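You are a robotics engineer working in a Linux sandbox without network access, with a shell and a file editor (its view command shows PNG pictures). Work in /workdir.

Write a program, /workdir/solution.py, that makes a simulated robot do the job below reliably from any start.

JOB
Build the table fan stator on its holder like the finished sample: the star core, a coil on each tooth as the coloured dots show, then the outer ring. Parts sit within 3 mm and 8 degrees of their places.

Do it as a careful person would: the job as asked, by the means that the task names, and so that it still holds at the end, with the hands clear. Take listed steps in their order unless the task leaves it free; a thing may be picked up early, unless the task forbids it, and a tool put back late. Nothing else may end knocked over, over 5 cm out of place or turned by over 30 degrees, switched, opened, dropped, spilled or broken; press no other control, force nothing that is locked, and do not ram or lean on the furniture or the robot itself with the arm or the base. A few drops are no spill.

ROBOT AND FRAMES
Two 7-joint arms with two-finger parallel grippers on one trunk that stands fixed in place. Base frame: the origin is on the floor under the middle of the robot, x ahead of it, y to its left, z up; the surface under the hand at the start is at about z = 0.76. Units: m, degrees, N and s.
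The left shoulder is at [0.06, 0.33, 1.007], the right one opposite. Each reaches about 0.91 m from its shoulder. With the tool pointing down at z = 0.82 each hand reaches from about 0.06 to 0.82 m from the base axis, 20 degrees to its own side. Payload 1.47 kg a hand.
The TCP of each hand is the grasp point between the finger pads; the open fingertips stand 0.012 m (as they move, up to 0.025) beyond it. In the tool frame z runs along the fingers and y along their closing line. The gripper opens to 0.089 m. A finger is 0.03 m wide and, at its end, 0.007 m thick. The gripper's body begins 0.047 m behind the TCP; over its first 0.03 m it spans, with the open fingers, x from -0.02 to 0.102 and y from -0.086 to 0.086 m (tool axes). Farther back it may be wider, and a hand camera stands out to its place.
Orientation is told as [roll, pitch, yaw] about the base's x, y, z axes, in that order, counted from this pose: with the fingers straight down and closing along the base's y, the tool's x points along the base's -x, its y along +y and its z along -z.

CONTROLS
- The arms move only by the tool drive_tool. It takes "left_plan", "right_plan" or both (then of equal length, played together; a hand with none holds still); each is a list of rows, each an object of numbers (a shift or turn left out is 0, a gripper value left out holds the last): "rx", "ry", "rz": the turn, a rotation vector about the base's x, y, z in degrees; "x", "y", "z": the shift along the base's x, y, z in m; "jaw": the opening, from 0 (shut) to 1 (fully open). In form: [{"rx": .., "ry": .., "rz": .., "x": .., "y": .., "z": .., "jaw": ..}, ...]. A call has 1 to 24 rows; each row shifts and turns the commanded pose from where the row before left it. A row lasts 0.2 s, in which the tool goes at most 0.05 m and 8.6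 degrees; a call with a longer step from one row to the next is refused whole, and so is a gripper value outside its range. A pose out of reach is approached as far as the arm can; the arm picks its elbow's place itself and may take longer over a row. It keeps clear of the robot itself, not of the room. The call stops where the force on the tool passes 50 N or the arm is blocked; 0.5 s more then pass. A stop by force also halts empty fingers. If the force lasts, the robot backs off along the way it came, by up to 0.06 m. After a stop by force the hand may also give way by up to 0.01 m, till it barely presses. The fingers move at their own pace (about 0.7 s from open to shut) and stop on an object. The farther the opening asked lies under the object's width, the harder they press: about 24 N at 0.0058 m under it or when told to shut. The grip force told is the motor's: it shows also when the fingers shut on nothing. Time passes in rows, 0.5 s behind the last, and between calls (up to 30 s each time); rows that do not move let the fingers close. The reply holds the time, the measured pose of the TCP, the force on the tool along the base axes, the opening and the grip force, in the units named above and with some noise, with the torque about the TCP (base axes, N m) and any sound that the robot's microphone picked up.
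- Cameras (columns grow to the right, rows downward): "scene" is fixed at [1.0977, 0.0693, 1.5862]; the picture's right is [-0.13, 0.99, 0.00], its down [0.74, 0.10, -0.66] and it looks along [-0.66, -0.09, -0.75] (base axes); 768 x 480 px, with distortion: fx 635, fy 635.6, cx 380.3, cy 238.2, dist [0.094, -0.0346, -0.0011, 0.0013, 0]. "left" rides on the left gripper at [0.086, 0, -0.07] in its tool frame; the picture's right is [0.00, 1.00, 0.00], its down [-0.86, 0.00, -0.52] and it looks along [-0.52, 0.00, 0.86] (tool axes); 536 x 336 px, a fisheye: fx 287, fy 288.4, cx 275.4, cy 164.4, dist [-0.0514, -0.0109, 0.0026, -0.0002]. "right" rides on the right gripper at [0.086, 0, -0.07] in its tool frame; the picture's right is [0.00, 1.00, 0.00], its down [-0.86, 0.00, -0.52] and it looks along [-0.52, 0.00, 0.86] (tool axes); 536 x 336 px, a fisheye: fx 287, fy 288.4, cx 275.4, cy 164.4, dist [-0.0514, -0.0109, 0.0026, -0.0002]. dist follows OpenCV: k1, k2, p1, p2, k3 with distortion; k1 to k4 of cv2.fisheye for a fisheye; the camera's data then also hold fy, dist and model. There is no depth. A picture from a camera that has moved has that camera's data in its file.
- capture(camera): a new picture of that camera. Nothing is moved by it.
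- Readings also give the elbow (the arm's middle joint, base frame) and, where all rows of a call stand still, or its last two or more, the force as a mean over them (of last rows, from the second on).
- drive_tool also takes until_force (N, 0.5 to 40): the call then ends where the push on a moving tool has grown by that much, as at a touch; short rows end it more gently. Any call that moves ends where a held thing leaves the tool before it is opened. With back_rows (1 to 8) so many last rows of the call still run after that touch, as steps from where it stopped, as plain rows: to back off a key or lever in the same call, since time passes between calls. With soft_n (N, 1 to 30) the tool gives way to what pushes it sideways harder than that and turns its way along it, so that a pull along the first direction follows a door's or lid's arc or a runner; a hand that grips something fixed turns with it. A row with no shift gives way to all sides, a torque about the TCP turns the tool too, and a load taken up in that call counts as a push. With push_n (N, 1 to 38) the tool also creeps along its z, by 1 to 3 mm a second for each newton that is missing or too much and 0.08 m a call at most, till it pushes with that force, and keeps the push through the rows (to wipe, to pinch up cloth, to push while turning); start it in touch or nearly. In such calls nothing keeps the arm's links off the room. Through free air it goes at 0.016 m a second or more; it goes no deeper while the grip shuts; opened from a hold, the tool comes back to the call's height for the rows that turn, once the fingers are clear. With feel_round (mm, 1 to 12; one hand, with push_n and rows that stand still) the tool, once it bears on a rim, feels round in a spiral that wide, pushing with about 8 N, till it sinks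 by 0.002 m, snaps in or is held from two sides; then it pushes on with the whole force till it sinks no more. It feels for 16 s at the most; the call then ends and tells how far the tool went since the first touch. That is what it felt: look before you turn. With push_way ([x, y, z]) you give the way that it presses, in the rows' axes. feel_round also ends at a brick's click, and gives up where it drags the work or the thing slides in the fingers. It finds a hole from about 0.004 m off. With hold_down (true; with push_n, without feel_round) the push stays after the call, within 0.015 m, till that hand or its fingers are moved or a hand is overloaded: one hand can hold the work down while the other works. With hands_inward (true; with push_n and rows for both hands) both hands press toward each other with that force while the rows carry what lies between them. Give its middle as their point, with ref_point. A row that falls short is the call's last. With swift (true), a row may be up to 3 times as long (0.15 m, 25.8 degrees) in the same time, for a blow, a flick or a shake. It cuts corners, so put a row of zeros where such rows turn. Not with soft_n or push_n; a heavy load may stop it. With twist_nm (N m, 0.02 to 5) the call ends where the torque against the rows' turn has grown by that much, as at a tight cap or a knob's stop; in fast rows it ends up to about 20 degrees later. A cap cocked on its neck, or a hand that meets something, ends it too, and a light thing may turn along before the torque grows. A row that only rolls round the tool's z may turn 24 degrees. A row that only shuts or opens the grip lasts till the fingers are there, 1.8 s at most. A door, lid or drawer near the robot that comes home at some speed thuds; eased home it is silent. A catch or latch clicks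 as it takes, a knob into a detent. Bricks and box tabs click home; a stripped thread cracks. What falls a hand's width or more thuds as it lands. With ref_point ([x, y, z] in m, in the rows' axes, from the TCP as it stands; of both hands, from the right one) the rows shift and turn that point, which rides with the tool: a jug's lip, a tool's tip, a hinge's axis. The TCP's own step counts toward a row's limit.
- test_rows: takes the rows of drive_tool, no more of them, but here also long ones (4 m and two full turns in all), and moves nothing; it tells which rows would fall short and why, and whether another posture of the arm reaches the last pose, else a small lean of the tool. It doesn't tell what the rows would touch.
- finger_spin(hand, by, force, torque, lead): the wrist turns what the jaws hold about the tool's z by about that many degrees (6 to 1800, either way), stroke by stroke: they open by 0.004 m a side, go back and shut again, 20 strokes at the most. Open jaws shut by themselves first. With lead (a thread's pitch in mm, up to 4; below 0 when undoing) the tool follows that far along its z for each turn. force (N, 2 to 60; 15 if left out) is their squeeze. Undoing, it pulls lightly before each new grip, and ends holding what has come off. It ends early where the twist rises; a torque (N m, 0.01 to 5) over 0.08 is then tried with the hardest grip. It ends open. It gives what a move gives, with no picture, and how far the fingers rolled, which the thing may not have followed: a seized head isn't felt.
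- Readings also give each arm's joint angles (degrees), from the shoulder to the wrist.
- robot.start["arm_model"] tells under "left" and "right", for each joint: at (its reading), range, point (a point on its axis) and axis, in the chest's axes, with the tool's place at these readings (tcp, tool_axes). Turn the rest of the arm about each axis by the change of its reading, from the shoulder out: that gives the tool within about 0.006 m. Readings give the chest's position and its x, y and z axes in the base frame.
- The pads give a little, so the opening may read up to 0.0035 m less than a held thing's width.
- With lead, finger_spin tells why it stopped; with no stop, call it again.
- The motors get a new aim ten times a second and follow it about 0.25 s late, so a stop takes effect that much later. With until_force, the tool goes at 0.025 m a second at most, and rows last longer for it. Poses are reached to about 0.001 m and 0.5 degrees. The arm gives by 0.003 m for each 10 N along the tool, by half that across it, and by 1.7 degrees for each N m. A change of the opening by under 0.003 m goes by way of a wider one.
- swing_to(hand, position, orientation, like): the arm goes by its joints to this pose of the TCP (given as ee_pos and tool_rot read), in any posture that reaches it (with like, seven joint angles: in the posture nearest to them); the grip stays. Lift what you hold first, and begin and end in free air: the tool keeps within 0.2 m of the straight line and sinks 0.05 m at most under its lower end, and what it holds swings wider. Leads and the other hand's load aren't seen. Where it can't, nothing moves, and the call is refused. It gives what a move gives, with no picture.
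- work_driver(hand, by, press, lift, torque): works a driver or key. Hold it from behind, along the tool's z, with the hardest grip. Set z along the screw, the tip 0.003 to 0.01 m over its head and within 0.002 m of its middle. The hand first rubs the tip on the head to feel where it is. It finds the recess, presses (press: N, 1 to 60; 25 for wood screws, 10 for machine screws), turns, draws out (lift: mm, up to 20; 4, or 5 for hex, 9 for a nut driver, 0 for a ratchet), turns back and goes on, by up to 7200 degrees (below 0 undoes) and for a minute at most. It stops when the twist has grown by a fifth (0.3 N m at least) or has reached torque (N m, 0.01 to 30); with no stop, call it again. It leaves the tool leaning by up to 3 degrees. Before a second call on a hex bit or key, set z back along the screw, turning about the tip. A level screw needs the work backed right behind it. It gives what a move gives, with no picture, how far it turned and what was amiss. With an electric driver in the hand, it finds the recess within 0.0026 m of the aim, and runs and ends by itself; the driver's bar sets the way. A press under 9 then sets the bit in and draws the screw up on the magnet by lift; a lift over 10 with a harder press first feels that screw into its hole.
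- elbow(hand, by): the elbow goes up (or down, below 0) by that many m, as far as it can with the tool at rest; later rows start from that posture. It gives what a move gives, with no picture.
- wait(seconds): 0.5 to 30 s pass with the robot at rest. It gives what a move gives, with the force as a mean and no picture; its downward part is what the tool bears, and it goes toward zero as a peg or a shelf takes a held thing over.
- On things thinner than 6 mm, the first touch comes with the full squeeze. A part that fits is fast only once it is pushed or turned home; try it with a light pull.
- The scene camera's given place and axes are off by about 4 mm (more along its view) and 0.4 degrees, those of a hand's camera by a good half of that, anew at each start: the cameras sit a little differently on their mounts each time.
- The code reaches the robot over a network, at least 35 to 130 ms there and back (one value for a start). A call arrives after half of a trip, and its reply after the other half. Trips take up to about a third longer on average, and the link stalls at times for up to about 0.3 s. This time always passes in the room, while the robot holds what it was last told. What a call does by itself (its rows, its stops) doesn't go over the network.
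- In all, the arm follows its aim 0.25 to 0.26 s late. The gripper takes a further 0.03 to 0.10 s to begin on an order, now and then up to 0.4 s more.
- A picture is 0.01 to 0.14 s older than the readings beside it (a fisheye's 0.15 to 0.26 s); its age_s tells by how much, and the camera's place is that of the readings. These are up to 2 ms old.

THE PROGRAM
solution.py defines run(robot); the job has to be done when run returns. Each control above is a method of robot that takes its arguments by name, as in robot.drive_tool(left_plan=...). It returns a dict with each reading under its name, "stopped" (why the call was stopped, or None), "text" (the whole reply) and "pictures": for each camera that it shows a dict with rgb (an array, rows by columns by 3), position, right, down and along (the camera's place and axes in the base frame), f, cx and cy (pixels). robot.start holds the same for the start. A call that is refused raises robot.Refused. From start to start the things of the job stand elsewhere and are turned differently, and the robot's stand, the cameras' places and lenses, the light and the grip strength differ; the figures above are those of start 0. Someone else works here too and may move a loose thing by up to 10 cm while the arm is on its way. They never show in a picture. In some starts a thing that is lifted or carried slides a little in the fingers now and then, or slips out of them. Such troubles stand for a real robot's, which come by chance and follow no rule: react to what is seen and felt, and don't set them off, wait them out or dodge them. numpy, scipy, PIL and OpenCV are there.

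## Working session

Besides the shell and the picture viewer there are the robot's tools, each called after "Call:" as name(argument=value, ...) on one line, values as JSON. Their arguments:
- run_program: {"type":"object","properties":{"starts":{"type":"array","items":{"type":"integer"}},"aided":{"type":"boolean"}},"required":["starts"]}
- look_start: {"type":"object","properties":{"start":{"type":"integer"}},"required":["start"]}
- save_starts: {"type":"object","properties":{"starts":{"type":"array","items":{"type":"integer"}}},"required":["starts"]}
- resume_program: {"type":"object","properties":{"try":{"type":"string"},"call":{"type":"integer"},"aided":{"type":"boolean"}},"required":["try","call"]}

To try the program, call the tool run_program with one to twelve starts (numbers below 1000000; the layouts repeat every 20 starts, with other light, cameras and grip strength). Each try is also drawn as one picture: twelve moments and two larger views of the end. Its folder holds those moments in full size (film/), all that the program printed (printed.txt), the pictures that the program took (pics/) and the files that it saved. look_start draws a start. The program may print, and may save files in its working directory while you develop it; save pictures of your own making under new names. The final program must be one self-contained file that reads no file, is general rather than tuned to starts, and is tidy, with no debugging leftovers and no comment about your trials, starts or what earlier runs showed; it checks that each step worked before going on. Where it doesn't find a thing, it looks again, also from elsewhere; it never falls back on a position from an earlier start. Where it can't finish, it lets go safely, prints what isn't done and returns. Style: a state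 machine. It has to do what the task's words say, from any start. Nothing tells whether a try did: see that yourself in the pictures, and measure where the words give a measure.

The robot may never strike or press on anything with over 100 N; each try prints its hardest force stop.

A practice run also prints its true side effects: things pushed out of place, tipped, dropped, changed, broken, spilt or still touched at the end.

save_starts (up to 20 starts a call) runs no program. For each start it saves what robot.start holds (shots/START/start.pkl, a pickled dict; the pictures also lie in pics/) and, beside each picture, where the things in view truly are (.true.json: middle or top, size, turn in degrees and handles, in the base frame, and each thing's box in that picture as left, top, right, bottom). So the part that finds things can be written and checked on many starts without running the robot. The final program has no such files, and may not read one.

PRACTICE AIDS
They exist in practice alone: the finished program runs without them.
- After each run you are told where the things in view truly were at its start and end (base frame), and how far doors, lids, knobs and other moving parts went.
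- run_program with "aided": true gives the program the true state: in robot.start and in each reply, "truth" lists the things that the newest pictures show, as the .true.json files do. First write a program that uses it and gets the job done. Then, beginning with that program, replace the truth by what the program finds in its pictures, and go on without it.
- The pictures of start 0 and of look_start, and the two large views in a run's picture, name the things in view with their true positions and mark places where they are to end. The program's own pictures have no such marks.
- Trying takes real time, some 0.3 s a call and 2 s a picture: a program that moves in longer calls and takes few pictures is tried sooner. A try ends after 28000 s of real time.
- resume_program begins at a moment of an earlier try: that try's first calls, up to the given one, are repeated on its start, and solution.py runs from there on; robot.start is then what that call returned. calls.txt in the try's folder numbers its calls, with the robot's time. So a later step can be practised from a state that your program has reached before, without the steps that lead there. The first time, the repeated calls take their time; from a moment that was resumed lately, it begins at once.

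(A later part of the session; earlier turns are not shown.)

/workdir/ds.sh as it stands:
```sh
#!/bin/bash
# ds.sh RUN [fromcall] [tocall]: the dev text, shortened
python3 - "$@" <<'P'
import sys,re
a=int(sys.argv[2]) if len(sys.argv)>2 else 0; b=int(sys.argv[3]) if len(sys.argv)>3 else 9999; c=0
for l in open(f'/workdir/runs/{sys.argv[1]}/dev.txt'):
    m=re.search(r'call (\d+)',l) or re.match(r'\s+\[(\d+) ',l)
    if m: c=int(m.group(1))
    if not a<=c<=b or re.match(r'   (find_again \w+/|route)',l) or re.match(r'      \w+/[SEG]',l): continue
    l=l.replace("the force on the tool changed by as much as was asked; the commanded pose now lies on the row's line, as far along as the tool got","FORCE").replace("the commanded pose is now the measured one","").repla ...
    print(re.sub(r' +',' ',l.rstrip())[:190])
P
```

View /workdir/runs/018_start58/film.png

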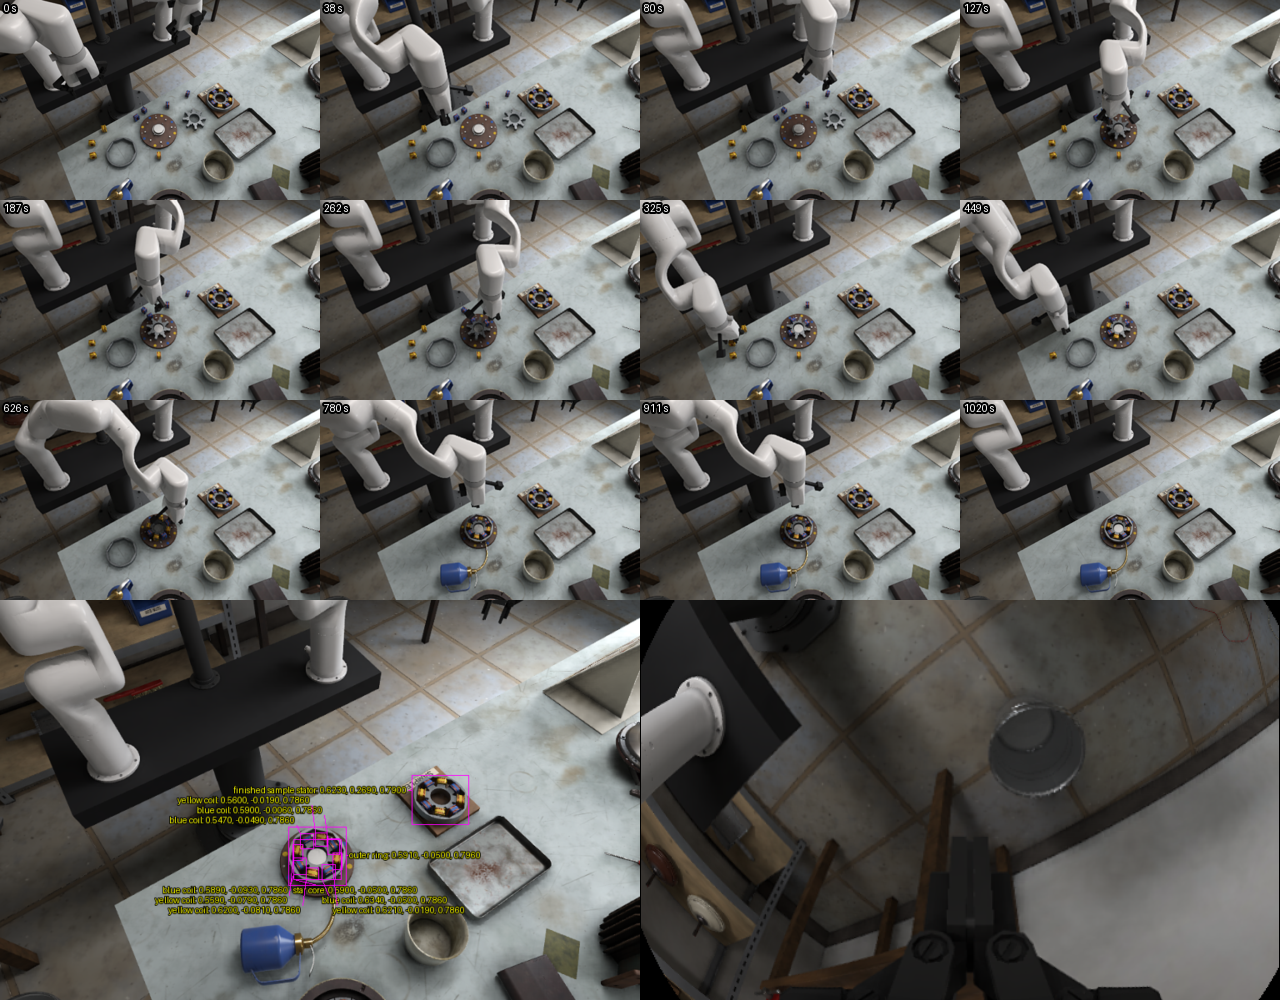

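```bash
cd /workdir && ./ds.sh 018_start58 448 520 | cut -c1-190; awk '$1>=466 && $1<=490' runs/018_start58/trace.txt | grep -v wait | cut -c1-150; ./ds.sh 018_start52 401 460 | cut -c1-190; awk '$1>=420 && $1<=440' runs/018_start52/trace.txt | grep -v wait | cut -c1-150
```

```text
-- move call 448 t=670 right ring/S [ -0.6 -181. 10. ] yaw 32 tilt 0 <err [-0.7 -0.6 0. ] yaw 0, tt 0> tooth None cost 1.4 grasp [ 0. 56. -21.] gyaw 0 pick tilt 0 cpu 0.1
 measure_grip SLID
 [468 drive_tool 694.7s carry] stopped in row 5 (right hand): FORCE [] [-0.8, 0.0, -1.2]
!! JAM ring
-- examine call 470 t=697 blue/G [ 132. -251.8 11.3] yaw -208 tilt 90 <err [ 131.9 -209.5 -14.7] yaw 62, tt 0>
 examine_coil blue/S [ 80. -268.2 -2.8] yaw -227 tilt 81 <err [ 79.9 -225.9 -28.8] yaw 43, tt 0> share -0.01
-- examine call 483 t=717 ring/G [ 3.1 -0.9 52.4] yaw -135 tilt 0 <err [ 1.1 -0.6 15.4] yaw 1, tt 10>
 [484 elbow 720.3s examine] None ['right hand out of reach, approached as far as the arm can: row 1'] [0.2, 0.4, -0.9]
 examine_outline ring/S [ 2. -0. 36.9] yaw -0 tilt 10 <err [-0.1 0.4 -0.1] yaw 1, tt 10> share 0.64
-- press_home call 496 t=740 ring/E [ 2. -0. 36.9] yaw -0 tilt 10 <err [-0.1 0.4 -0.1] yaw 1, tt 10>
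 [499 drive_tool 750.5s press_home] stopped in row 11 (right hand): FORCE [] [0.1, -1.8, 2.0]
-- examine call 500 t=752 ring/G [ 2. -0. 36.9] yaw -0 tilt 10 <err [-0.1 0.4 -0.1] yaw 1, tt 10>
 examine_outline ring/S [ 1.8 0.2 35.9] yaw 0 tilt 10 <err [-0.3 0.5 -0.1] yaw 0, tt 10> share 0.67
-- press_home call 512 t=772 ring/E [ 1.8 0.2 35.9] yaw 0 tilt 10 <err [-0.3 0.5 -0.1] yaw 0, tt 10>
 [515 drive_tool 784.3s press_home] stopped in row 10 (right hand): FORCE [] [0.5, -0.7, 1.7]
-- examine call 516 t=786 ring/G [ 1.8 0.2 35.9] yaw 0 tilt 10 <err [-0.3 0.5 -0.1] yaw 0, tt 10>
 examine_outline ring/S [ 1.7 0.4 35.9] yaw -0 tilt 10 <err [-0.4 0.7 -0.1] yaw -0, tt 10> share 0.65
467 carry r drive n=1 d=[ 3.4 -0.8  0.4] jaw=None -> [-36.9  38.7  85.7] [0.8, 0.2, -135.3] w 0.0081 F [-0.6, 0.0, -4.9] 
468 carry r drive n=6 d=[  0.   0. -24.] jaw=None -> [-36.7  39.4  74. ] [0.8, 0.2, -135.3] w 0.0081 F [-0.8, 0.0, -1.2] stopped in row 5 (right hand)
469 carry r drive n=1 d=[0 0 0] jaw=0.21484814398200222 -> [-36.6  39.4  74.2] [0.8, 0.3, -135.3] w 0.0187 F [0.5, 0.0, -0.3] 
470 carry r drive n=3 d=[ 0.  0. 50.] jaw=None -> [-36.5  39.2 124.4] [1.0, 0.1, -135.3] w 0.0187 F [0.8, 0.6, -0.2] 
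471 examine r drive n=1 d=[ 0.   0.  20.9] jaw=None -> [-35.1  38.8 145.4] [1.0, 0.0, -135.3] w 0.0187 F [0.1, 0.4, 0.5] 
472 examine r drive n=13 d=[ 175.6 -297.8   -0.1] jaw=1.0 -> [ 138.8 -256.6  146.5] [0.4, 0.1, -42.5] w 0.0889 F [-0.4, 0.8, 0.5] 
475 examine r drive n=13 d=[-13.9  -1.2  -0.4] jaw=1.0 -> [ 123.9 -259.3  145.2] [-0.2, 0.0, -132.8] w 0.0889 F [0.1, -0.1, 0.1] 
478 examine r drive n=13 d=[-0.2 14.1 -0.1] jaw=1.0 -> [ 124.5 -246.5  145.3] [-0.3, -0.1, 137.6] w 0.0889 F [-0.3, -0.6, 1.2] 
481 examine r drive n=13 d=[14.2  1.  -0.1] jaw=1.0 -> [ 138.9 -243.9  144.9] [0.1, 0.0, 47.6] w 0.0889 F [0.2, -0.3, -0.5] 
484 examine r elbow n=0 d=[0 0 0] jaw=[] -> [ 139.2 -244.1  145.5] [0.1, 0.0, 47.7] w 0.0889 F [0.2, 0.4, -0.9] 
485 examine r drive n=10 d=[-133.1  252.7   -0.5] jaw=1.0 -> [  4.8   7.9 143.3] [0.1, 0.2, 72.3] w 0.0889 F [0.4, -0.3, 0.6] 
488 examine r drive n=13 d=[-12.1  -6.4   0.5] jaw=1.0 -> [ -6.8   2.1 144.4] [0.0, 0.1, 162.4] w 0.0889 F [0.6, -0.9, 0.4] 
-- move call 401 t=586 left ring/S [ -14.5 -185.2 10. ] yaw 4 tilt 0 <err [-0.5 0.1 0. ] yaw 0, tt 0> tooth None cost 1.4 grasp [ 0. -56. -21.] gyaw 0 pick tilt 0 cpu 0.2
 measure_grip SLID
 [423 drive_tool 613.3s carry] stopped in row 6 (left hand): FORCE [] [0.9, -1.4, -2.9]
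!! JAM ring
-- examine call 425 t=616 blue/G [ 123.1 -268.1 11.3] yaw -208 tilt 90 <err [ 122.1 -225.8 -14.7] yaw 61, tt 0>
 examine_coil blue/S [ 67.4 -208.2 -8.5] yaw -76 tilt 89 <err [ 66.3 -165.8 -34.5] yaw 13, tt 0> share -0.12
-- examine call 439 t=639 ring/G [-0.9 2.1 46.4] yaw -269 tilt 0 <err [-1. 1.4 11.4] yaw -0, tt 8>
 examine_outline ring/S [ 0.2 1.7 35. ] yaw 0 tilt 8 <err [ 0.2 1. -0. ] yaw -1, tt 8> share 0.69
-- press_home call 453 t=668 ring/E [ 0.2 1.7 35. ] yaw 0 tilt 8 <err [ 0.2 1. -0. ] yaw -1, tt 8>
-- examine call 457 t=680 ring/G [ 0.2 1.7 35. ] yaw 0 tilt 8 <err [ 0.2 1. -0. ] yaw -1, tt 8>
 examine_outline ring/S [ 0.6 -0. 27.2] yaw 45 tilt 1 <err [0.6 0.3 1.2] yaw -1, tt 0> share 0.70
 fit_coil examine [1.1 0.6 0. ] rot [0. 0. 0.4] share 0.65
 fit_coil examine [0.9 0.4 0. ] rot [ 0. 0. -0.4] share 0.68
 fit_coil examine [ 1.6 -0.2 0. ] rot [0. 0. 0.3] share 0.59
 fit_coil examine [ 0.6 -0.7 0. ] rot [0. 0. 0.1] share 0.67
 fit_coil examine [ 0.5 -0.3 0. ] rot [ 0. 0. -0.3] share 0.62
 fit_coil examine [ 0.4 -0.4 0. ] rot [ 0. 0. -0.6] share 0.76
 fit_coil examine [0.6 0.6 0. ] rot [0. 0. 0.2] share 0.69
 fit_coil examine [0.9 0.4 0. ] rot [ 0. 0. -0.] share 0.76
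422 carry l drive n=1 d=[-1.3  1.9  0. ] jaw=None -> [-57.9   1.1  84.5] [-0.9, 0.2, 90.6] w 0.0083 F [0.5, -0.1, -3.7] 
423 carry l drive n=6 d=[  0.    0.  -23.7] jaw=None -> [-57.4   0.5  67.5] [-1.0, -0.1, 90.6] w 0.0083 F [0.9, -1.4, -2.9] stopped in row 6 (left han
424 carry l drive n=1 d=[0 0 0] jaw=0.21709786276715407 -> [-56.9   1.2  67.7] [-1.1, -0.1, 90.6] w 0.0196 F [0.1, -0.5, 1.5] 
425 carry l drive n=3 d=[ 0.  0. 50.] jaw=None -> [-56.2   0.9 117.1] [-1.0, -0.1, 90.6] w 0.0196 F [0.7, 0.7, 1.0] 
426 examine l drive n=7 d=[  0.    0.  162.6] jaw=None -> [-57.    2.2 279.9] [-1.0, -0.1, 90.6] w 0.0196 F [-0.9, 0.1, -0.1] 
427 examine l drive n=15 d=[-83.  448.6   0. ] jaw=None -> [-138.5  451.8  281.5] [0.1, 0.1, 122.7] w 0.0196 F [-0.1, 0.8, 0.1] 
428 examine r drive n=15 d=[ 271.5  377.4 -135.1] jaw=1.0 -> [ 135.5 -272.6  146.2] [-0.2, 0.0, -29.9] w 0.0888 F [0.1, -0.1, -0.3] 
431 examine r drive n=13 d=[-14.8  -3.8  -0.4] jaw=1.0 -> [ 117.6 -276.4  145.6] [0.2, 0.2, -120.1] w 0.0888 F [-0.4, -0.2, -0.1] 
434 examine r drive n=13 d=[-3.5 13.5 -0.2] jaw=1.0 -> [ 114.1 -264.3  145.1] [0.0, 0.0, 149.8] w 0.0888 F [0.5, 0.8, 0.2] 
437 examine r drive n=13 d=[13.8  4.  -0. ] jaw=1.0 -> [ 127.9 -259.4  145.7] [0.1, -0.1, 60.1] w 0.0888 F [0.0, -0.2, -0.5] 
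440 examine r drive n=6 d=[  0.    0.  134.8] jaw=None -> [ 127.8 -259.8  279.8] [0.0, -0.1, 60.2] w 0.0888 F [-0.1, 0.0, -0.3] 
```

```bash
cd /workdir && awk '/move call 271/,/move call 294/' runs/018_start52/dev.txt | cut -c1-170; awk '/move call 335/,/move call 358/' runs/018_start58/dev.txt | cut -c1-170;  ./ds.sh 018_start48 540 660 | grep -v "fit_coil\|elbow" | cut -c1-170; ./ds.sh 018_start5 40 100 | cut -c1-170;  ./ds.sh 018_start5 490 530 | cut -c1-170
```

```text
-- move call 271 t=391 right yellow/S [   1.  -307.1   16.3] yaw -235 tilt 0 <err [0.  0.2 0.3] yaw 2, true tilt 0> tooth None cost 1.6 grasp [  0.   0. -25.] gyaw 90 pic
   find_again yellow/S [  -0.5 -308.7   16.3] yaw -236 tilt 0 <err [-1.6 -1.3  0.3] yaw 1, true tilt 0>
   find_again None
-- examine call 282 t=412 yellow/G [   2.8 -306.5   11.3] yaw -237 tilt 90 <err [ 1.8  0.8 -4.7] yaw 0, true tilt 0>
   examine_coil yellow/S [   0.9 -307.6   15.7] yaw -237 tilt 1 <err [-0.1 -0.3 -0.3] yaw 0, true tilt 0> share 0.50
-- move call 294 t=429 right yellow/E [   0.9 -307.6   15.7] yaw -237 tilt 1 <err [-0.1 -0.3 -0.3] yaw 0, true tilt 0> tooth None cost 1.5 grasp [  0.   0. -25.] gyaw -27
-- move call 335 t=507 right yellow/S [ -49.2 -282.7   16.3] yaw -194 tilt 0 <err [-0.3  0.6  0.3] yaw 3, true tilt 0> tooth None cost 0.4 grasp [  0.   0. -25.] gyaw 90 
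      [337 elbow 509.9s approach] None ['right hand out of reach, approached as far as the arm can: row 1'] [0.2, 0.8, 0.3]
   find_again yellow/S [ -49.5 -284.5   16.3] yaw -197 tilt 0 <err [-0.6 -1.2  0.3] yaw 0, true tilt 0>
   find_again None
-- examine call 346 t=526 yellow/G [ -48.  -280.6   11.3] yaw -198 tilt 90 <err [ 0.9  2.7 -4.7] yaw -1, true tilt 0>
   examine_coil yellow/S [ -49.  -283.2   15.5] yaw -197 tilt 1 <err [-0.1  0.1 -0.5] yaw -0, true tilt 0> share 0.46
-- move call 358 t=543 right yellow/E [ -49.  -283.2   15.5] yaw -197 tilt 1 <err [-0.1  0.1 -0.5] yaw -0, true tilt 0> tooth 1 cost 3.9 grasp [ 11.   0. -29.] gyaw -180 
 [542 drive_tool 847.2s carry] stopped in row 5 (right hand): FORCE [] [-0.6, 0.1, -2.3]
!! JAM ring
-- examine call 544 t=850 ring/G [-2.9 1.9 52.9] yaw -225 tilt 0 <err [ -2.9 2.1 -10.1] yaw 0, tt 1>
 examine_outline ring/S [-3.1 1.1 39.8] yaw 0 tilt 13 <err [-0.1 0.2 -0.2] yaw 0, tt 13> share 0.73
-- press_home call 557 t=868 ring/E [-3.1 1.1 39.8] yaw 0 tilt 13 <err [-0.1 0.2 -0.2] yaw 0, tt 13>
 [561 drive_tool 890.0s press_home] stopped in row 11 (right hand): FORCE [] [-0.6, -0.3, 1.2]
-- examine call 562 t=891 ring/G [-3.1 1.1 39.8] yaw 0 tilt 13 <err [-0.1 0.2 -0.2] yaw 0, tt 13>
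 examine_outline ring/S [-2.9 0.9 39.6] yaw 1 tilt 13 <err [ 0.1 0. -0.4] yaw 1, tt 13> share 0.72
-- move call 574 t=908 right ring/E [-2.9 0.9 39.6] yaw 1 tilt 13 <err [ 0.1 0. -0.4] yaw 1, tt 13> tooth None cost 2.7 grasp [ 0. 56. -21.] gyaw 0 pick tilt 13 cpu 0.3
!! carry: the part slipped out of the fingers
-- recover call 587 t=936
 [588 drive_tool 936.8s recover] stopped in row 2 (right hand): the held thing left the tool; ['stopped in row 2 (right hand): the held thing left the tool; '] [0.4, -0.6
!! recover: the right arm was stopped: stopped in row 2 (right hand): the held thing left the tool;
-- recover call 588 t=937
-- examine call 589 t=938 ring/G [-2.9 0.9 39.6] yaw -269 tilt 13 <err [ 0.1 0. -0.4] yaw 1, tt 13>
 examine_outline ring/S [ 3. 2.4 40.2] yaw 4 tilt 14 <err [-0. 0.5 0.2] yaw 1, tt 14> share 0.75
-- move call 601 t=954 right ring/E [ 3. 2.4 40.2] yaw 4 tilt 14 <err [-0. 0.5 0.2] yaw 1, tt 14> tooth None cost 2.6 grasp [ 0. 56. -21.] gyaw 0 pick tilt 14 cpu 0.4
-- lower_on call 614 t=977
 fit_outline [-0.2 -0.1 -1.4] rot [-1.3 -0.5 -0.3] share 0.87 w 0.0082 ring/S [-0.9 0.6 63.5] yaw -45 tilt 1 <err [ 0.1 -0.3 0.5] yaw -0, tt 1>
 measure_grip SLID
 fit_outline [ 0. 0. -0.] rot [-0.1 -0. -0.1] share 0.91 w 0.0082 ring/S [-0.1 0.3 63.8] yaw -45 tilt 0 <err [-0.1 0.4 0.8] yaw -1, tt 1>
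 [625 drive_tool 986.5s lower_on] stopped in row 4 (right hand): FORCE [] [-1.3, 0.6, -2.7]
 [629 drive_tool 990.3s lower_on] stopped in row 4 (right hand): FORCE [] [0.1, 0.5, -2.6]
 [632 drive_tool 993.3s lower_on] stopped in row 4 (right hand): FORCE [] [-0.8, -0.2, -1.8]
-- examine call 640 t=1001 ring/G [ 0. 1.4 47.1] yaw -45 tilt 0 <err [ -0. 1.5 -15.9] yaw -1, tt 1>
 examine_outline ring/S [ 0.5 0.7 35.4] yaw 1 tilt 9 <err [0.5 0.8 0.4] yaw 1, tt 8> share 0.70
-- press_home call 653 t=1019 ring/E [ 0.5 0.7 35.4] yaw 1 tilt 9 <err [0.5 0.8 0.4] yaw 1, tt 8>
-- examine call 658 t=1036 ring/G [ 0.5 0.7 35.4] yaw 1 tilt 9 <err [0.5 0.8 0.4] yaw 1, tt 8>
 examine_outline ring/S [-0.3 -0.5 26.3] yaw 1 tilt 0 <err [-0.3 0.7 0.3] yaw 1, tt 0> share 0.70
-- move call 45 t=84 left core/S [ 48.5 173.8 10. ] yaw 17 tilt 0 <err [-0.4 0.2 0. ] yaw 0, tt 0> tooth None cost 0.5 grasp [ 0. 34. -22.] gyaw 0 pick tilt 0 cpu 0.3
 [65 drive_tool 116.2s carry] stopped in row 5 (left hand): FORCE [] [0.8, 0.2, -3.6]
!! JAM core
-- examine call 67 t=118 core/G [-2.1 -1.2 36.1] yaw -135 tilt 0 <err [ -3. -0.8 -27.9] yaw -0, tt 0>
 examine_outline core/S [ 0.1 -1. 26.7] yaw -0 tilt 0 <err [ 0.2 -0.5 0.7] yaw -0, tt 0> share 0.83
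-- move call 80 t=136 left blue/S [-49.7 215.7 16.3] yaw -194 tilt 0 <err [0.4 1.1 0.3] yaw -2, tt 0> tooth 4 cost 0.7 grasp [-11. 0. -29.] gyaw 0 pick tilt 0 cpu 0.8
 fit_coil land_coil [ 1. 0. -0.1] rot [ 0. 0.2 -0. ] share 0.77 across 0.8 w 0.0229 blue/S [-64.7 0.1 70.2] yaw -181 tilt 0 <err [ 0.4 -0.4 -0.8] yaw 0, tt 0>
 [98 drive_tool 165.8s land_coil] stopped in row 8 (left hand): FORCE [] [-0.2, 0.2, 0.7]
 fit_coil push_coil [ 0.4 -0.8 0. ] rot [ 0. 0. -1.1] share 0.71
-- press_home call 494 t=723 ring/E [ 2. 0.9 37. ] yaw -1 tilt 11 <err [ 0.1 0.3 -1. ] yaw 0, tt 11>
 [498 drive_tool 736.5s press_home] stopped in row 11 (right hand): FORCE [] [-0.3, 0.3, 1.1]
-- examine call 499 t=738 ring/G [ 2. 0.9 37. ] yaw -1 tilt 11 <err [ 0.1 0.3 -1. ] yaw 0, tt 11>
 examine_outline ring/S [ 1.9 0.7 37.7] yaw 44 tilt 11 <err [ 0. 0.2 -0.3] yaw -0, tt 11> share 0.71
-- press_home call 511 t=756 ring/E [ 1.9 0.7 37.7] yaw 44 tilt 11 <err [ 0. 0.2 -0.3] yaw -0, tt 11>
 [515 drive_tool 768.7s press_home] stopped in row 10 (right hand): FORCE [] [1.1, 0.1, -0.9]
-- examine call 516 t=770 ring/G [ 1.9 0.7 37.7] yaw 44 tilt 11 <err [ 0. 0.2 -0.3] yaw -0, tt 11>
 examine_outline ring/S [ 1.5 1.3 36.4] yaw -0 tilt 10 <err [0.6 0.7 0.4] yaw -0, tt 10> share 0.73
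-- press_home call 528 t=787 ring/E [ 1.5 1.3 36.4] yaw -0 tilt 10 <err [0.6 0.7 0.4] yaw -0, tt 10>
```

```bash
cd /workdir && ls && cat build.sh && wc -l src/*.py && cat src/a_base.py src/b_view.py
```

```text
build.sh
cam.py
dev_aid.py
dev_drop.py
dev_jam.py
dev_log.py
ds.sh
dv.py
ed.py
lg.py
lib0.py
lib1.py
m1.py
m2.py
m3.py
mont.py
pics
runs
shots
solution.py
src
src_013
src_016
src_old
start0
sub.py
t1.py
t10.py
t11.py
t12.py
t13.py
t14.py
t15.py
t16.py
t17.py
t18.py
t19.py
t2.py
t3.py
t4.py
t5.py
t6.py
t7.py
t8.py
t9.py
v
#!/bin/bash
# build.sh [final|log|<extra dev file>]
cd /workdir; cat src/[a-g]_*.py > solution.py
case $1 in final) ;; log) cat dev_log.py >> solution.py;; *) cat dev_log.py $1 >> solution.py;; esac
python3 -c "import solution" && wc -l solution.py
  180 src/a_base.py
  262 src/b_view.py
  246 src/c_find.py
  207 src/d_bench.py
  223 src/e_arm.py
  191 src/f_plan.py
  419 src/g_job.py
 1728 total
"""Builds the table fan stator on its holder: the star core, a coil on each tooth, the outer ring.

Lengths are in m, angles in degrees. A hand's frame has its origin at the TCP; with the fingers
straight down its z points up, its y along the closing line and its x away from the hand's camera.
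"""
import contextlib
import copy
import itertools
from dataclasses import dataclass, replace
from enum import Enum, auto
from functools import cached_property

import cv2
import numpy as np
from scipy.optimize import least_squares, linear_sum_assignment
from scipy.spatial.transform import Rotation

# ------------------------------------------------------------------ the parts

TABLE = 0.760
PLATE = TABLE + 0.010               # top of the holder's plate
PLATE_RADIUS = 0.082
DOT_CIRCLE, DOT_RADIUS = 0.072, 0.006
POST_TOP, POST_RADIUS = TABLE + 0.028, 0.0215
SEAT = TABLE + 0.0262               # height of the middle of every seated part

STACK = 0.020                       # height of the core and of the ring
CORE_BORE, CORE_HUB, CORE_SHOULDER, CORE_TIP = 0.0228, 0.030, 0.0343, 0.052
SHOULDER_WIDTH, TOOTH_WIDTH = 0.018, 0.010
RING_BORE, RING_RADIUS = 0.053, 0.0607
COIL = np.array([0.016, 0.0226, 0.0326])    # along its bore, across, up
COIL_SEAT = CORE_SHOULDER + COIL[0] / 2     # from the holder's axis to a seated coil's middle
COLOURS = ("blue", "yellow")

SAMPLE_TOP, BOARD_TOP, BOARD_RADIUS = TABLE + 0.047, TABLE + 0.014, 0.085
CAN_TOP, CAN_RADIUS = TABLE + 0.100, 0.040

UP = np.array([0.0, 0.0, 1.0])


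def turn(roll=0.0, pitch=0.0, yaw=0.0):
    return Rotation.from_euler("xyz", [roll, pitch, yaw], degrees=True).as_matrix()


def heading(yaw):
    """The level unit vector (or vectors) at this yaw."""
    a = np.radians(yaw)
    return np.stack([np.cos(a), np.sin(a), np.zeros_like(a)], -1)


def bearing(vector):
    return float(np.degrees(np.arctan2(vector[1], vector[0])))


def wrap(angle, period=360.0):
    return (angle + period / 2) % period - period / 2


def level_distance(a, b):
    return np.linalg.norm((np.asarray(a) - b)[..., :2], axis=-1)


def at_height(point, z):
    return np.array([point[0], point[1], z])


def unit(vectors):
    return vectors / np.maximum(np.linalg.norm(vectors, axis=-1, keepdims=True), 1e-12)


def corners(low, high):
    return np.array(list(itertools.product(*zip(low, high))))


def circle(radius, z, count):
    """Points and tangents of a level circle."""
    angles = np.arange(count) * 360 / count
    return radius * heading(angles) + z * UP, heading(angles + 90)


def shortest_turn(a, b):
    """The turn that takes one unit vector to another."""
    axis = np.cross(a, b)
    return Rotation.from_rotvec(unit(axis) * np.arctan2(np.linalg.norm(axis), a @ b)).as_matrix()


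@dataclass(frozen=True, eq=False)
class Pose:
    """Where a frame is: its origin, and its axes as the columns of a matrix."""
    point: np.ndarray
    axes: np.ndarray

    @staticmethod
    def level(point, yaw=0.0):
        return Pose(np.array(point, float), turn(yaw=yaw))

    @property
    def yaw(self):
        return bearing(self.axes[:, 1]) - 90.0

    @property
    def tilt(self):
        return float(np.degrees(np.arccos(np.clip(self.axes[2, 2], -1, 1))))

    @property
    def inverse(self):
        return Pose(-self.point @ self.axes, self.axes.T)

    def __matmul__(self, other):
        return Pose(self.place(other.point), self.axes @ other.axes)

    def place(self, points):
        return np.asarray(points) @ self.axes.T + self.point

    def local(self, points):
        return (np.asarray(points) - self.point) @ self.axes

    def shifted(self, shift):
        return Pose(self.point + shift, self.axes)

    def at_height(self, z):
        return Pose(at_height(self.point, z), self.axes)

    def spun(self, roll=0.0, pitch=0.0, yaw=0.0):
        """Turned about its own axes."""
        return Pose(self.point, self.axes @ turn(roll, pitch, yaw))

    def nudged(self, step):
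        """Shifted by step[:3] and turned about its origin by the rotation vector step[3:]."""
        return Pose(self.point + step[:3], Rotation.from_rotvec(step[3:]).as_matrix() @ self.axes)


class Trust(Enum):
    GUESSED = auto()                # somewhere about there, lying anyhow
    SEEN = auto()                   # stands on the table
    EXAMINED = auto()               # measured from several sides


@dataclass(frozen=True, eq=False)
class Thing:
    """A part: "core", "ring" or a coil's colour. Its x runs along a tooth, a flat's normal or the bore."""
    kind: str
    pose: Pose
    trust: Trust = Trust.SEEN

    @property
    def is_coil(self):
        return self.kind in COLOURS

    @property
    def name(self):
        return f"{self.kind} coil" if self.is_coil else self.kind

    @property
    def half_size(self):
        radius = CORE_TIP if self.kind == "core" else RING_RADIUS
        return COIL / 2 if self.is_coil else np.array([radius, radius, STACK / 2])

    @property
    def foot(self):
        """The height of its lowest point."""
        x, y, z = np.abs(self.pose.axes[2]) * self.half_size
        return self.pose.point[2] - z - (x + y if self.is_coil else np.hypot(x, y))

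    def standing_at(self, z):
        return self.pose.shifted((z - self.foot) * UP)

    def box(self, margin=0.0):
        return self.pose.place(corners(-self.half_size - margin, self.half_size + margin))

    def likenesses(self):
        """The poses in which it looks just the same."""
        if self.is_coil:
            return [self.pose.spun(roll, 0, yaw) for roll in (0, 180) for yaw in (0, 180)]
        return [self.pose.spun(yaw=yaw) for yaw in range(0, 360, 45)]

    def likeness_to(self, pose):
        return max(self.likenesses(), key=lambda likeness: (likeness.axes * pose.axes).sum())


# ------------------------------------------------------------------ pictures

FINGER_TIP = 0.025                  # beyond the TCP, with the fingers nearly shut
FINGER_WIDTH, FULL_OPENING = 0.030, 0.0889


def finger_boxes(opening):
    """Both fingers as boxes (lowest corner, highest corner) in the hand's frame."""
    tip = np.interp(opening, [0.025, 0.040, 0.053, 0.071, FULL_OPENING],
                    [FINGER_TIP, 0.0239, 0.0223, 0.0182, 0.012])
    x, y = FINGER_WIDTH / 2, opening / 2
    one = np.array([[[-x, y, -tip], [x, y + 0.007, 0.015 - tip]],
                    [[-x, y, 0.015 - tip], [x, y + 0.013, 0.045 - tip]],
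                    [[-0.018, y - 0.002, 0.045 - tip], [0.018, y + 0.032, 0.050]]])
    return np.concatenate([one, np.sort(one * [1, -1, 1], axis=1)])


def sample(image, pixels):
    """The image's values at these (column, row) places, of any shape."""
    flat = np.asarray(pixels, np.float32).reshape(-1, 2)
    padded = np.resize(flat, (-(-len(flat) // 1024), 1024, 2))
    values = cv2.remap(image, padded, None, cv2.INTER_LINEAR, borderMode=cv2.BORDER_REPLICATE)
    return values.reshape(-1, *image.shape[2:])[:len(flat)].reshape(pixels.shape[:-1] + image.shape[2:])


def ramp(values, low, high):
    return np.clip((values - low) / (high - low), 0, 1)


def camera_pose(picture):
    axes = np.array([picture["right"], picture["down"], picture["along"]], float).T
    return Pose(np.array(picture["position"], float), Rotation.from_matrix(axes).as_matrix())


class View:
    """A picture and its camera; for a hand's camera also that hand's pose and opening."""

    def __init__(self, picture, camera=None, hand=None, opening=None):
        self.rgb = np.asarray(picture["rgb"])[..., :3]
        self.camera = camera or camera_pose(picture)
        self.hand, self.opening = hand, opening
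        self.focal = np.array([picture["f"], picture.get("fy", picture["f"])])
        self.middle = np.array([picture["cx"], picture["cy"]])
        self.fisheye = picture.get("model") == "fisheye"
        self.lens = np.array(picture.get("dist", np.zeros(5)), float)

    def project(self, points, camera=None):
        x, y, z = np.moveaxis((camera or self.camera).local(points), -1, 0)
        k = self.lens
        if self.fisheye:
            radius = np.maximum(np.hypot(x, y), 1e-9)
            angle = np.minimum(np.arctan2(radius, z), 1.5)
            a2 = angle * angle
            scale = angle * (1 + a2 * (k[0] + a2 * (k[1] + a2 * (k[2] + a2 * k[3])))) / radius
            x, y = x * scale, y * scale
        else:
            x, y = x / np.maximum(z, 1e-3), y / np.maximum(z, 1e-3)
            r2 = np.minimum(x * x + y * y, 1.5)
            scale = 1 + r2 * (k[0] + r2 * (k[1] + r2 * k[4]))
            x, y = (x * scale + 2 * k[2] * x * y + k[3] * (r2 + 2 * x * x),
                    y * scale + 2 * k[3] * x * y + k[2] * (r2 + 2 * y * y))
        return np.stack([x, y], -1) * self.focal + self.middle

    def apart(self, point, other):
        """How far the point lies beside the line of sight to the other."""
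        return np.linalg.norm(np.cross(point - other, unit(other - self.camera.point)))

    def outside(self, shapes):
        """A mask that is 0 on these convex shapes, each given by points, and 1 elsewhere."""
        mask = np.ones(self.rgb.shape[:2], np.uint8)
        for points in shapes:
            if self.camera.local(points)[:, 2].min() > 0:
                cv2.fillConvexPoly(mask, cv2.convexHull(np.round(self.project(points)).astype(np.int32)), 0)
        return mask.astype(np.float32)

    @cached_property
    def clear(self):
        """1 where the picture shows the room, 0 on the hand's own fingers and on its border."""
        fingers = finger_boxes(self.opening) if self.hand else []
        mask = self.outside(self.hand.place(corners(low - 0.001, high + 0.001)) for low, high in fingers)
        return np.pad(mask[2:-2, 2:-2], 2)

    def without(self, shapes):
        """The same view with these shapes blanked out."""
        mask, paints = self.outside(shapes), self.paints
        view = copy.copy(self)
        view.clear, view.paints = self.clear * mask, paints * mask[..., None]
        return view

    def shows(self, points):
        return sample(self.clear, self.project(points)) > 0.99

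    @cached_property
    def balanced(self):
        """The picture with the bare table at 150 in every colour."""
        points = Grid((0.58, 0.0), (0.22, 0.5), 0.006, TABLE).points
        seen = sample(self.rgb, self.project(points))[self.shows(points)].astype(float)
        if len(seen) < 50:
            seen = self.rgb.reshape(-1, 3).astype(float)
        light = seen.sum(1)
        low, high = np.percentile(light, [55, 90])
        white = np.median(seen[(light >= low) & (light <= high)], axis=0)
        return (self.rgb * (150 / np.maximum(white, 1))).astype(np.float32)

    @cached_property
    def paints(self):
        """How blue, how yellow and how brown (wood or copper) each pixel is, from 0 to 1."""
        red, green, blue = np.moveaxis(np.log(cv2.GaussianBlur(self.balanced, (0, 0), 0.6) + 10), -1, 0)
        yellow = ramp(2 * green - blue - red, 0.12, 0.40) * ramp(red - green, 0.46, 0.28) * ramp(red - green, 0.0, 0.08)
        bluish = ramp(blue - green, 0.08, 0.28) * ramp(red - green, 0.25, -0.05)
        brown = ramp(red - green, 0.12, 0.30) * (1 - yellow - bluish)
        return np.dstack([bluish, yellow, brown]) * self.clear[..., None]

    def plan(self, image, grid):
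        """One of this view's images as seen from straight above, on the grid's plane."""
        return sample(image, self.project(grid.points))


class Grid:
    """Points on a plane, level unless it is given a lean; rows run along x and columns along y."""

    def __init__(self, centre, half_size, step, z, lean=np.eye(3)):
        x, y = (np.arange(-n, n + 1) * step for n in np.round(np.broadcast_to(half_size, 2) / step))
        self.step, self.lean = step, lean
        self.points = np.stack(np.broadcast_arrays(x[:, None], y[None, :], 0), -1) @ lean.T + at_height(centre, z)

    def mean_over(self, image, inner, outer):
        """The image's mean over the ring between these radii, round every point."""
        radius = level_distance(Grid((0, 0), outer, self.step, 0).points, 0)
        kernel = ((radius >= inner) & (radius <= outer)).astype(np.float32)
        return cv2.filter2D(image, -1, kernel / kernel.sum(), borderType=cv2.BORDER_CONSTANT)

    def peaks(self, score, least, apart):
        """The cells where the score is highest and at least that, best first."""
        score = score.copy()
        while score.max() >= least:
            cell = np.unravel_index(score.argmax(), score.shape)
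            yield cell
            score[level_distance(self.points, self.points[cell]) < apart] = -np.inf


@dataclass
class Edges:
    """Model points with the edge that a view shows next to each."""
    view: View
    points: np.ndarray
    pixels: np.ndarray
    normals: np.ndarray
    weights: np.ndarray

    def misses(self, pose, camera=None):
        """How many pixels each point of the model at this pose lies beside its edge."""
        return ((self.view.project(pose.place(self.points), camera) - self.pixels) * self.normals).sum(-1)


def match_edges(view, pose, points, tangents, reach):
    """Looks for the best edge across the model's outline, up to `reach` pixels from each point."""
    shown = view.shows(pose.place(points))
    points, tangents = points[shown], tangents[shown]
    if not len(points):
        return Edges(view, points, np.zeros((0, 2)), np.zeros((0, 2)), np.zeros(0))
    pixels = view.project(pose.place(points))
    along = unit(view.project(pose.place(points + 1e-4 * tangents)) - pixels)
    normals = along[:, ::-1] * [1, -1]
    steps = np.arange(-reach - 1, reach + 1.01, 0.5)
    line = pixels[:, None] + steps[:, None] * normals[:, None]
    profile = sum(sample(view.balanced, line + side * along[:, None]) for side in (-1, 0, 1)) / 3
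    slope = np.linalg.norm(profile[:, 2:] - profile[:, :-2], axis=-1)
    slope /= np.sqrt(profile.mean((1, 2)) + 20)[:, None]
    before, here, after = slope[:, :-2], slope[:, 1:-1], slope[:, 2:]
    merit = here * ((here >= before) & (here > after)) * np.exp(-0.5 * (steps[2:-2] / (0.7 * reach)) ** 2)
    best = np.arange(len(points)), merit.argmax(1)
    bend = np.minimum(before[best] - 2 * here[best] + after[best], -1e-6)
    offset = steps[2:-2][best[1]] + np.clip(0.25 * (before[best] - after[best]) / bend, -0.25, 0.25)
    weights = ramp(here[best], 0.25, 1.2) * (merit[best] > 0)
    return Edges(view, points, pixels + offset[:, None] * normals, normals, weights)


# ------------------------------------------------------------------ the holder

def dot_centres(holder):
    return holder.place(DOT_CIRCLE * heading(np.arange(8) * 45.0))


def find_holder(view, centre=(0.55, 0.0), half_size=(0.35, 0.5)):
    """The pose of the brown plate with its eight dots (x towards a dot), or None."""
    grid = Grid(centre, np.add(half_size, 0.1), 0.002, PLATE)
    paints = view.plan(view.paints, grid)
    brown, dotted = paints[..., 2], grid.mean_over(paints[..., 0] + paints[..., 1], 0, DOT_RADIUS * 0.7)
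    dotted -= grid.mean_over(paints[..., 0] + paints[..., 1], DOT_RADIUS * 1.6, DOT_RADIUS * 2.2)
    plate = grid.mean_over(brown, 0.036, 0.078) - grid.mean_over(brown, 0.092, 0.102)
    yaws = np.arange(-22.5, 22.5, 1.5)
    spokes = DOT_CIRCLE * heading(yaws[:, None] + np.arange(8) * 45.0)
    best, found = 0.3, None
    for cell in itertools.islice(grid.peaks(plate, 0.25, 0.05), 4):
        centres = Grid(grid.points[cell], 0.03, 0.002, PLATE).points.reshape(-1, 1, 1, 3)
        cells = (centres + spokes - grid.points[0, 0]) / grid.step
        score = np.sort(sample(dotted, cells[..., 1::-1]), axis=-1)[..., 2:].mean(-1)
        place, yaw = np.unravel_index(score.argmax(), score.shape)
        if score.max() > best:
            best, found = score.max(), Pose.level(centres[place, 0, 0], yaws[yaw])
    return found


def dot_colours(views, holder):
    """The colour of each dot, or None where no view tells."""
    patch = dot_centres(holder)[:, None] + circle(DOT_RADIUS / 2, 0, 8)[0]
    votes = sum(sample(view.paints, view.project(patch)).mean(1)[:, :2] for view in views)
    return [COLOURS[v.argmax()] if v.max() > 0.5 + 2 * v.min() else None for v in votes]


def calibrate(views, holder, mount):
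    """The holder's pose and the camera's pose on its hand, from views of the dots; or None."""
    sightings = {view: find_holder(view, holder.point, (0.03, 0.03)) for view in views}
    views, sightings = [view for view in views if sightings[view]], list(filter(None, sightings.values()))
    if len(views) < 3:
        return None
    rim, tangents = circle(DOT_RADIUS, 0, 16)
    points = (dot_centres(Pose.level((0, 0, 0)))[:, None] + rim).reshape(-1, 3)
    tangents = np.tile(tangents, (8, 1))
    poses = [Pose.level(pose.point, holder.yaw + wrap(pose.yaw - holder.yaw, 45)) for pose in sightings]
    first = poses[0]
    spread = np.repeat([0.004, 0.008], 3)

    def unpack(x):
        return first.nudged(np.array([x[0], x[1], 0, 0, 0, x[2]])), mount.nudged(x[3:])

    def misses(x):
        holder, camera = unpack(x)
        return np.concatenate([e.weights * e.misses(holder, e.view.hand @ camera) for e in edges]
                              + [x[3:] / spread])

    x = np.zeros(9)
    for reach in (5, 3, 2, 2):
        edges = [match_edges(view, pose, points, tangents, reach) for view, pose in zip(views, poses)]
        x = least_squares(misses, x, x_scale=0.001, loss="soft_l1", f_scale=0.3).x
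        holder, camera = unpack(x)
        poses = [holder] * len(views)
        for view in views:
            view.camera = view.hand @ camera
    agreeing = [(e.weights * (np.abs(e.misses(holder)) < 1.0)).sum() for e in edges]
    return (holder, camera) if sum(count > 30 for count in agreeing) >= 3 else None


# ------------------------------------------------------------------ the sample and the oil can

def find_sample(view, centre, half_size):
    """Where the finished sample's wreath of blue and yellow coils stands, or None."""
    grid = Grid(centre, np.add(half_size, 0.06), 0.003, SAMPLE_TOP - 0.004)
    blue, yellow, _ = np.moveaxis(view.plan(view.paints, grid), -1, 0)
    wreath = 2 * np.sqrt(np.abs(grid.mean_over(blue, 0.034, 0.052) * grid.mean_over(yellow, 0.034, 0.052)))
    score = wreath - grid.mean_over(blue + yellow, 0.058, 0.075) - grid.mean_over(blue + yellow, 0, 0.024)
    return next((grid.points[cell] for cell in grid.peaks(score, 0.3, 0.1)), None)


def find_can(view, centre, half_size):
    """Where the oil can's big blue body stands, or None."""
    grid = Grid(centre, np.add(half_size, 0.1), 0.004, TABLE + 0.045)
    score = grid.mean_over(view.plan(view.paints[..., 0], grid), 0, 0.055)
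    return next((grid.points[cell] for cell in grid.peaks(score, 0.4, 0.1)), None)
```

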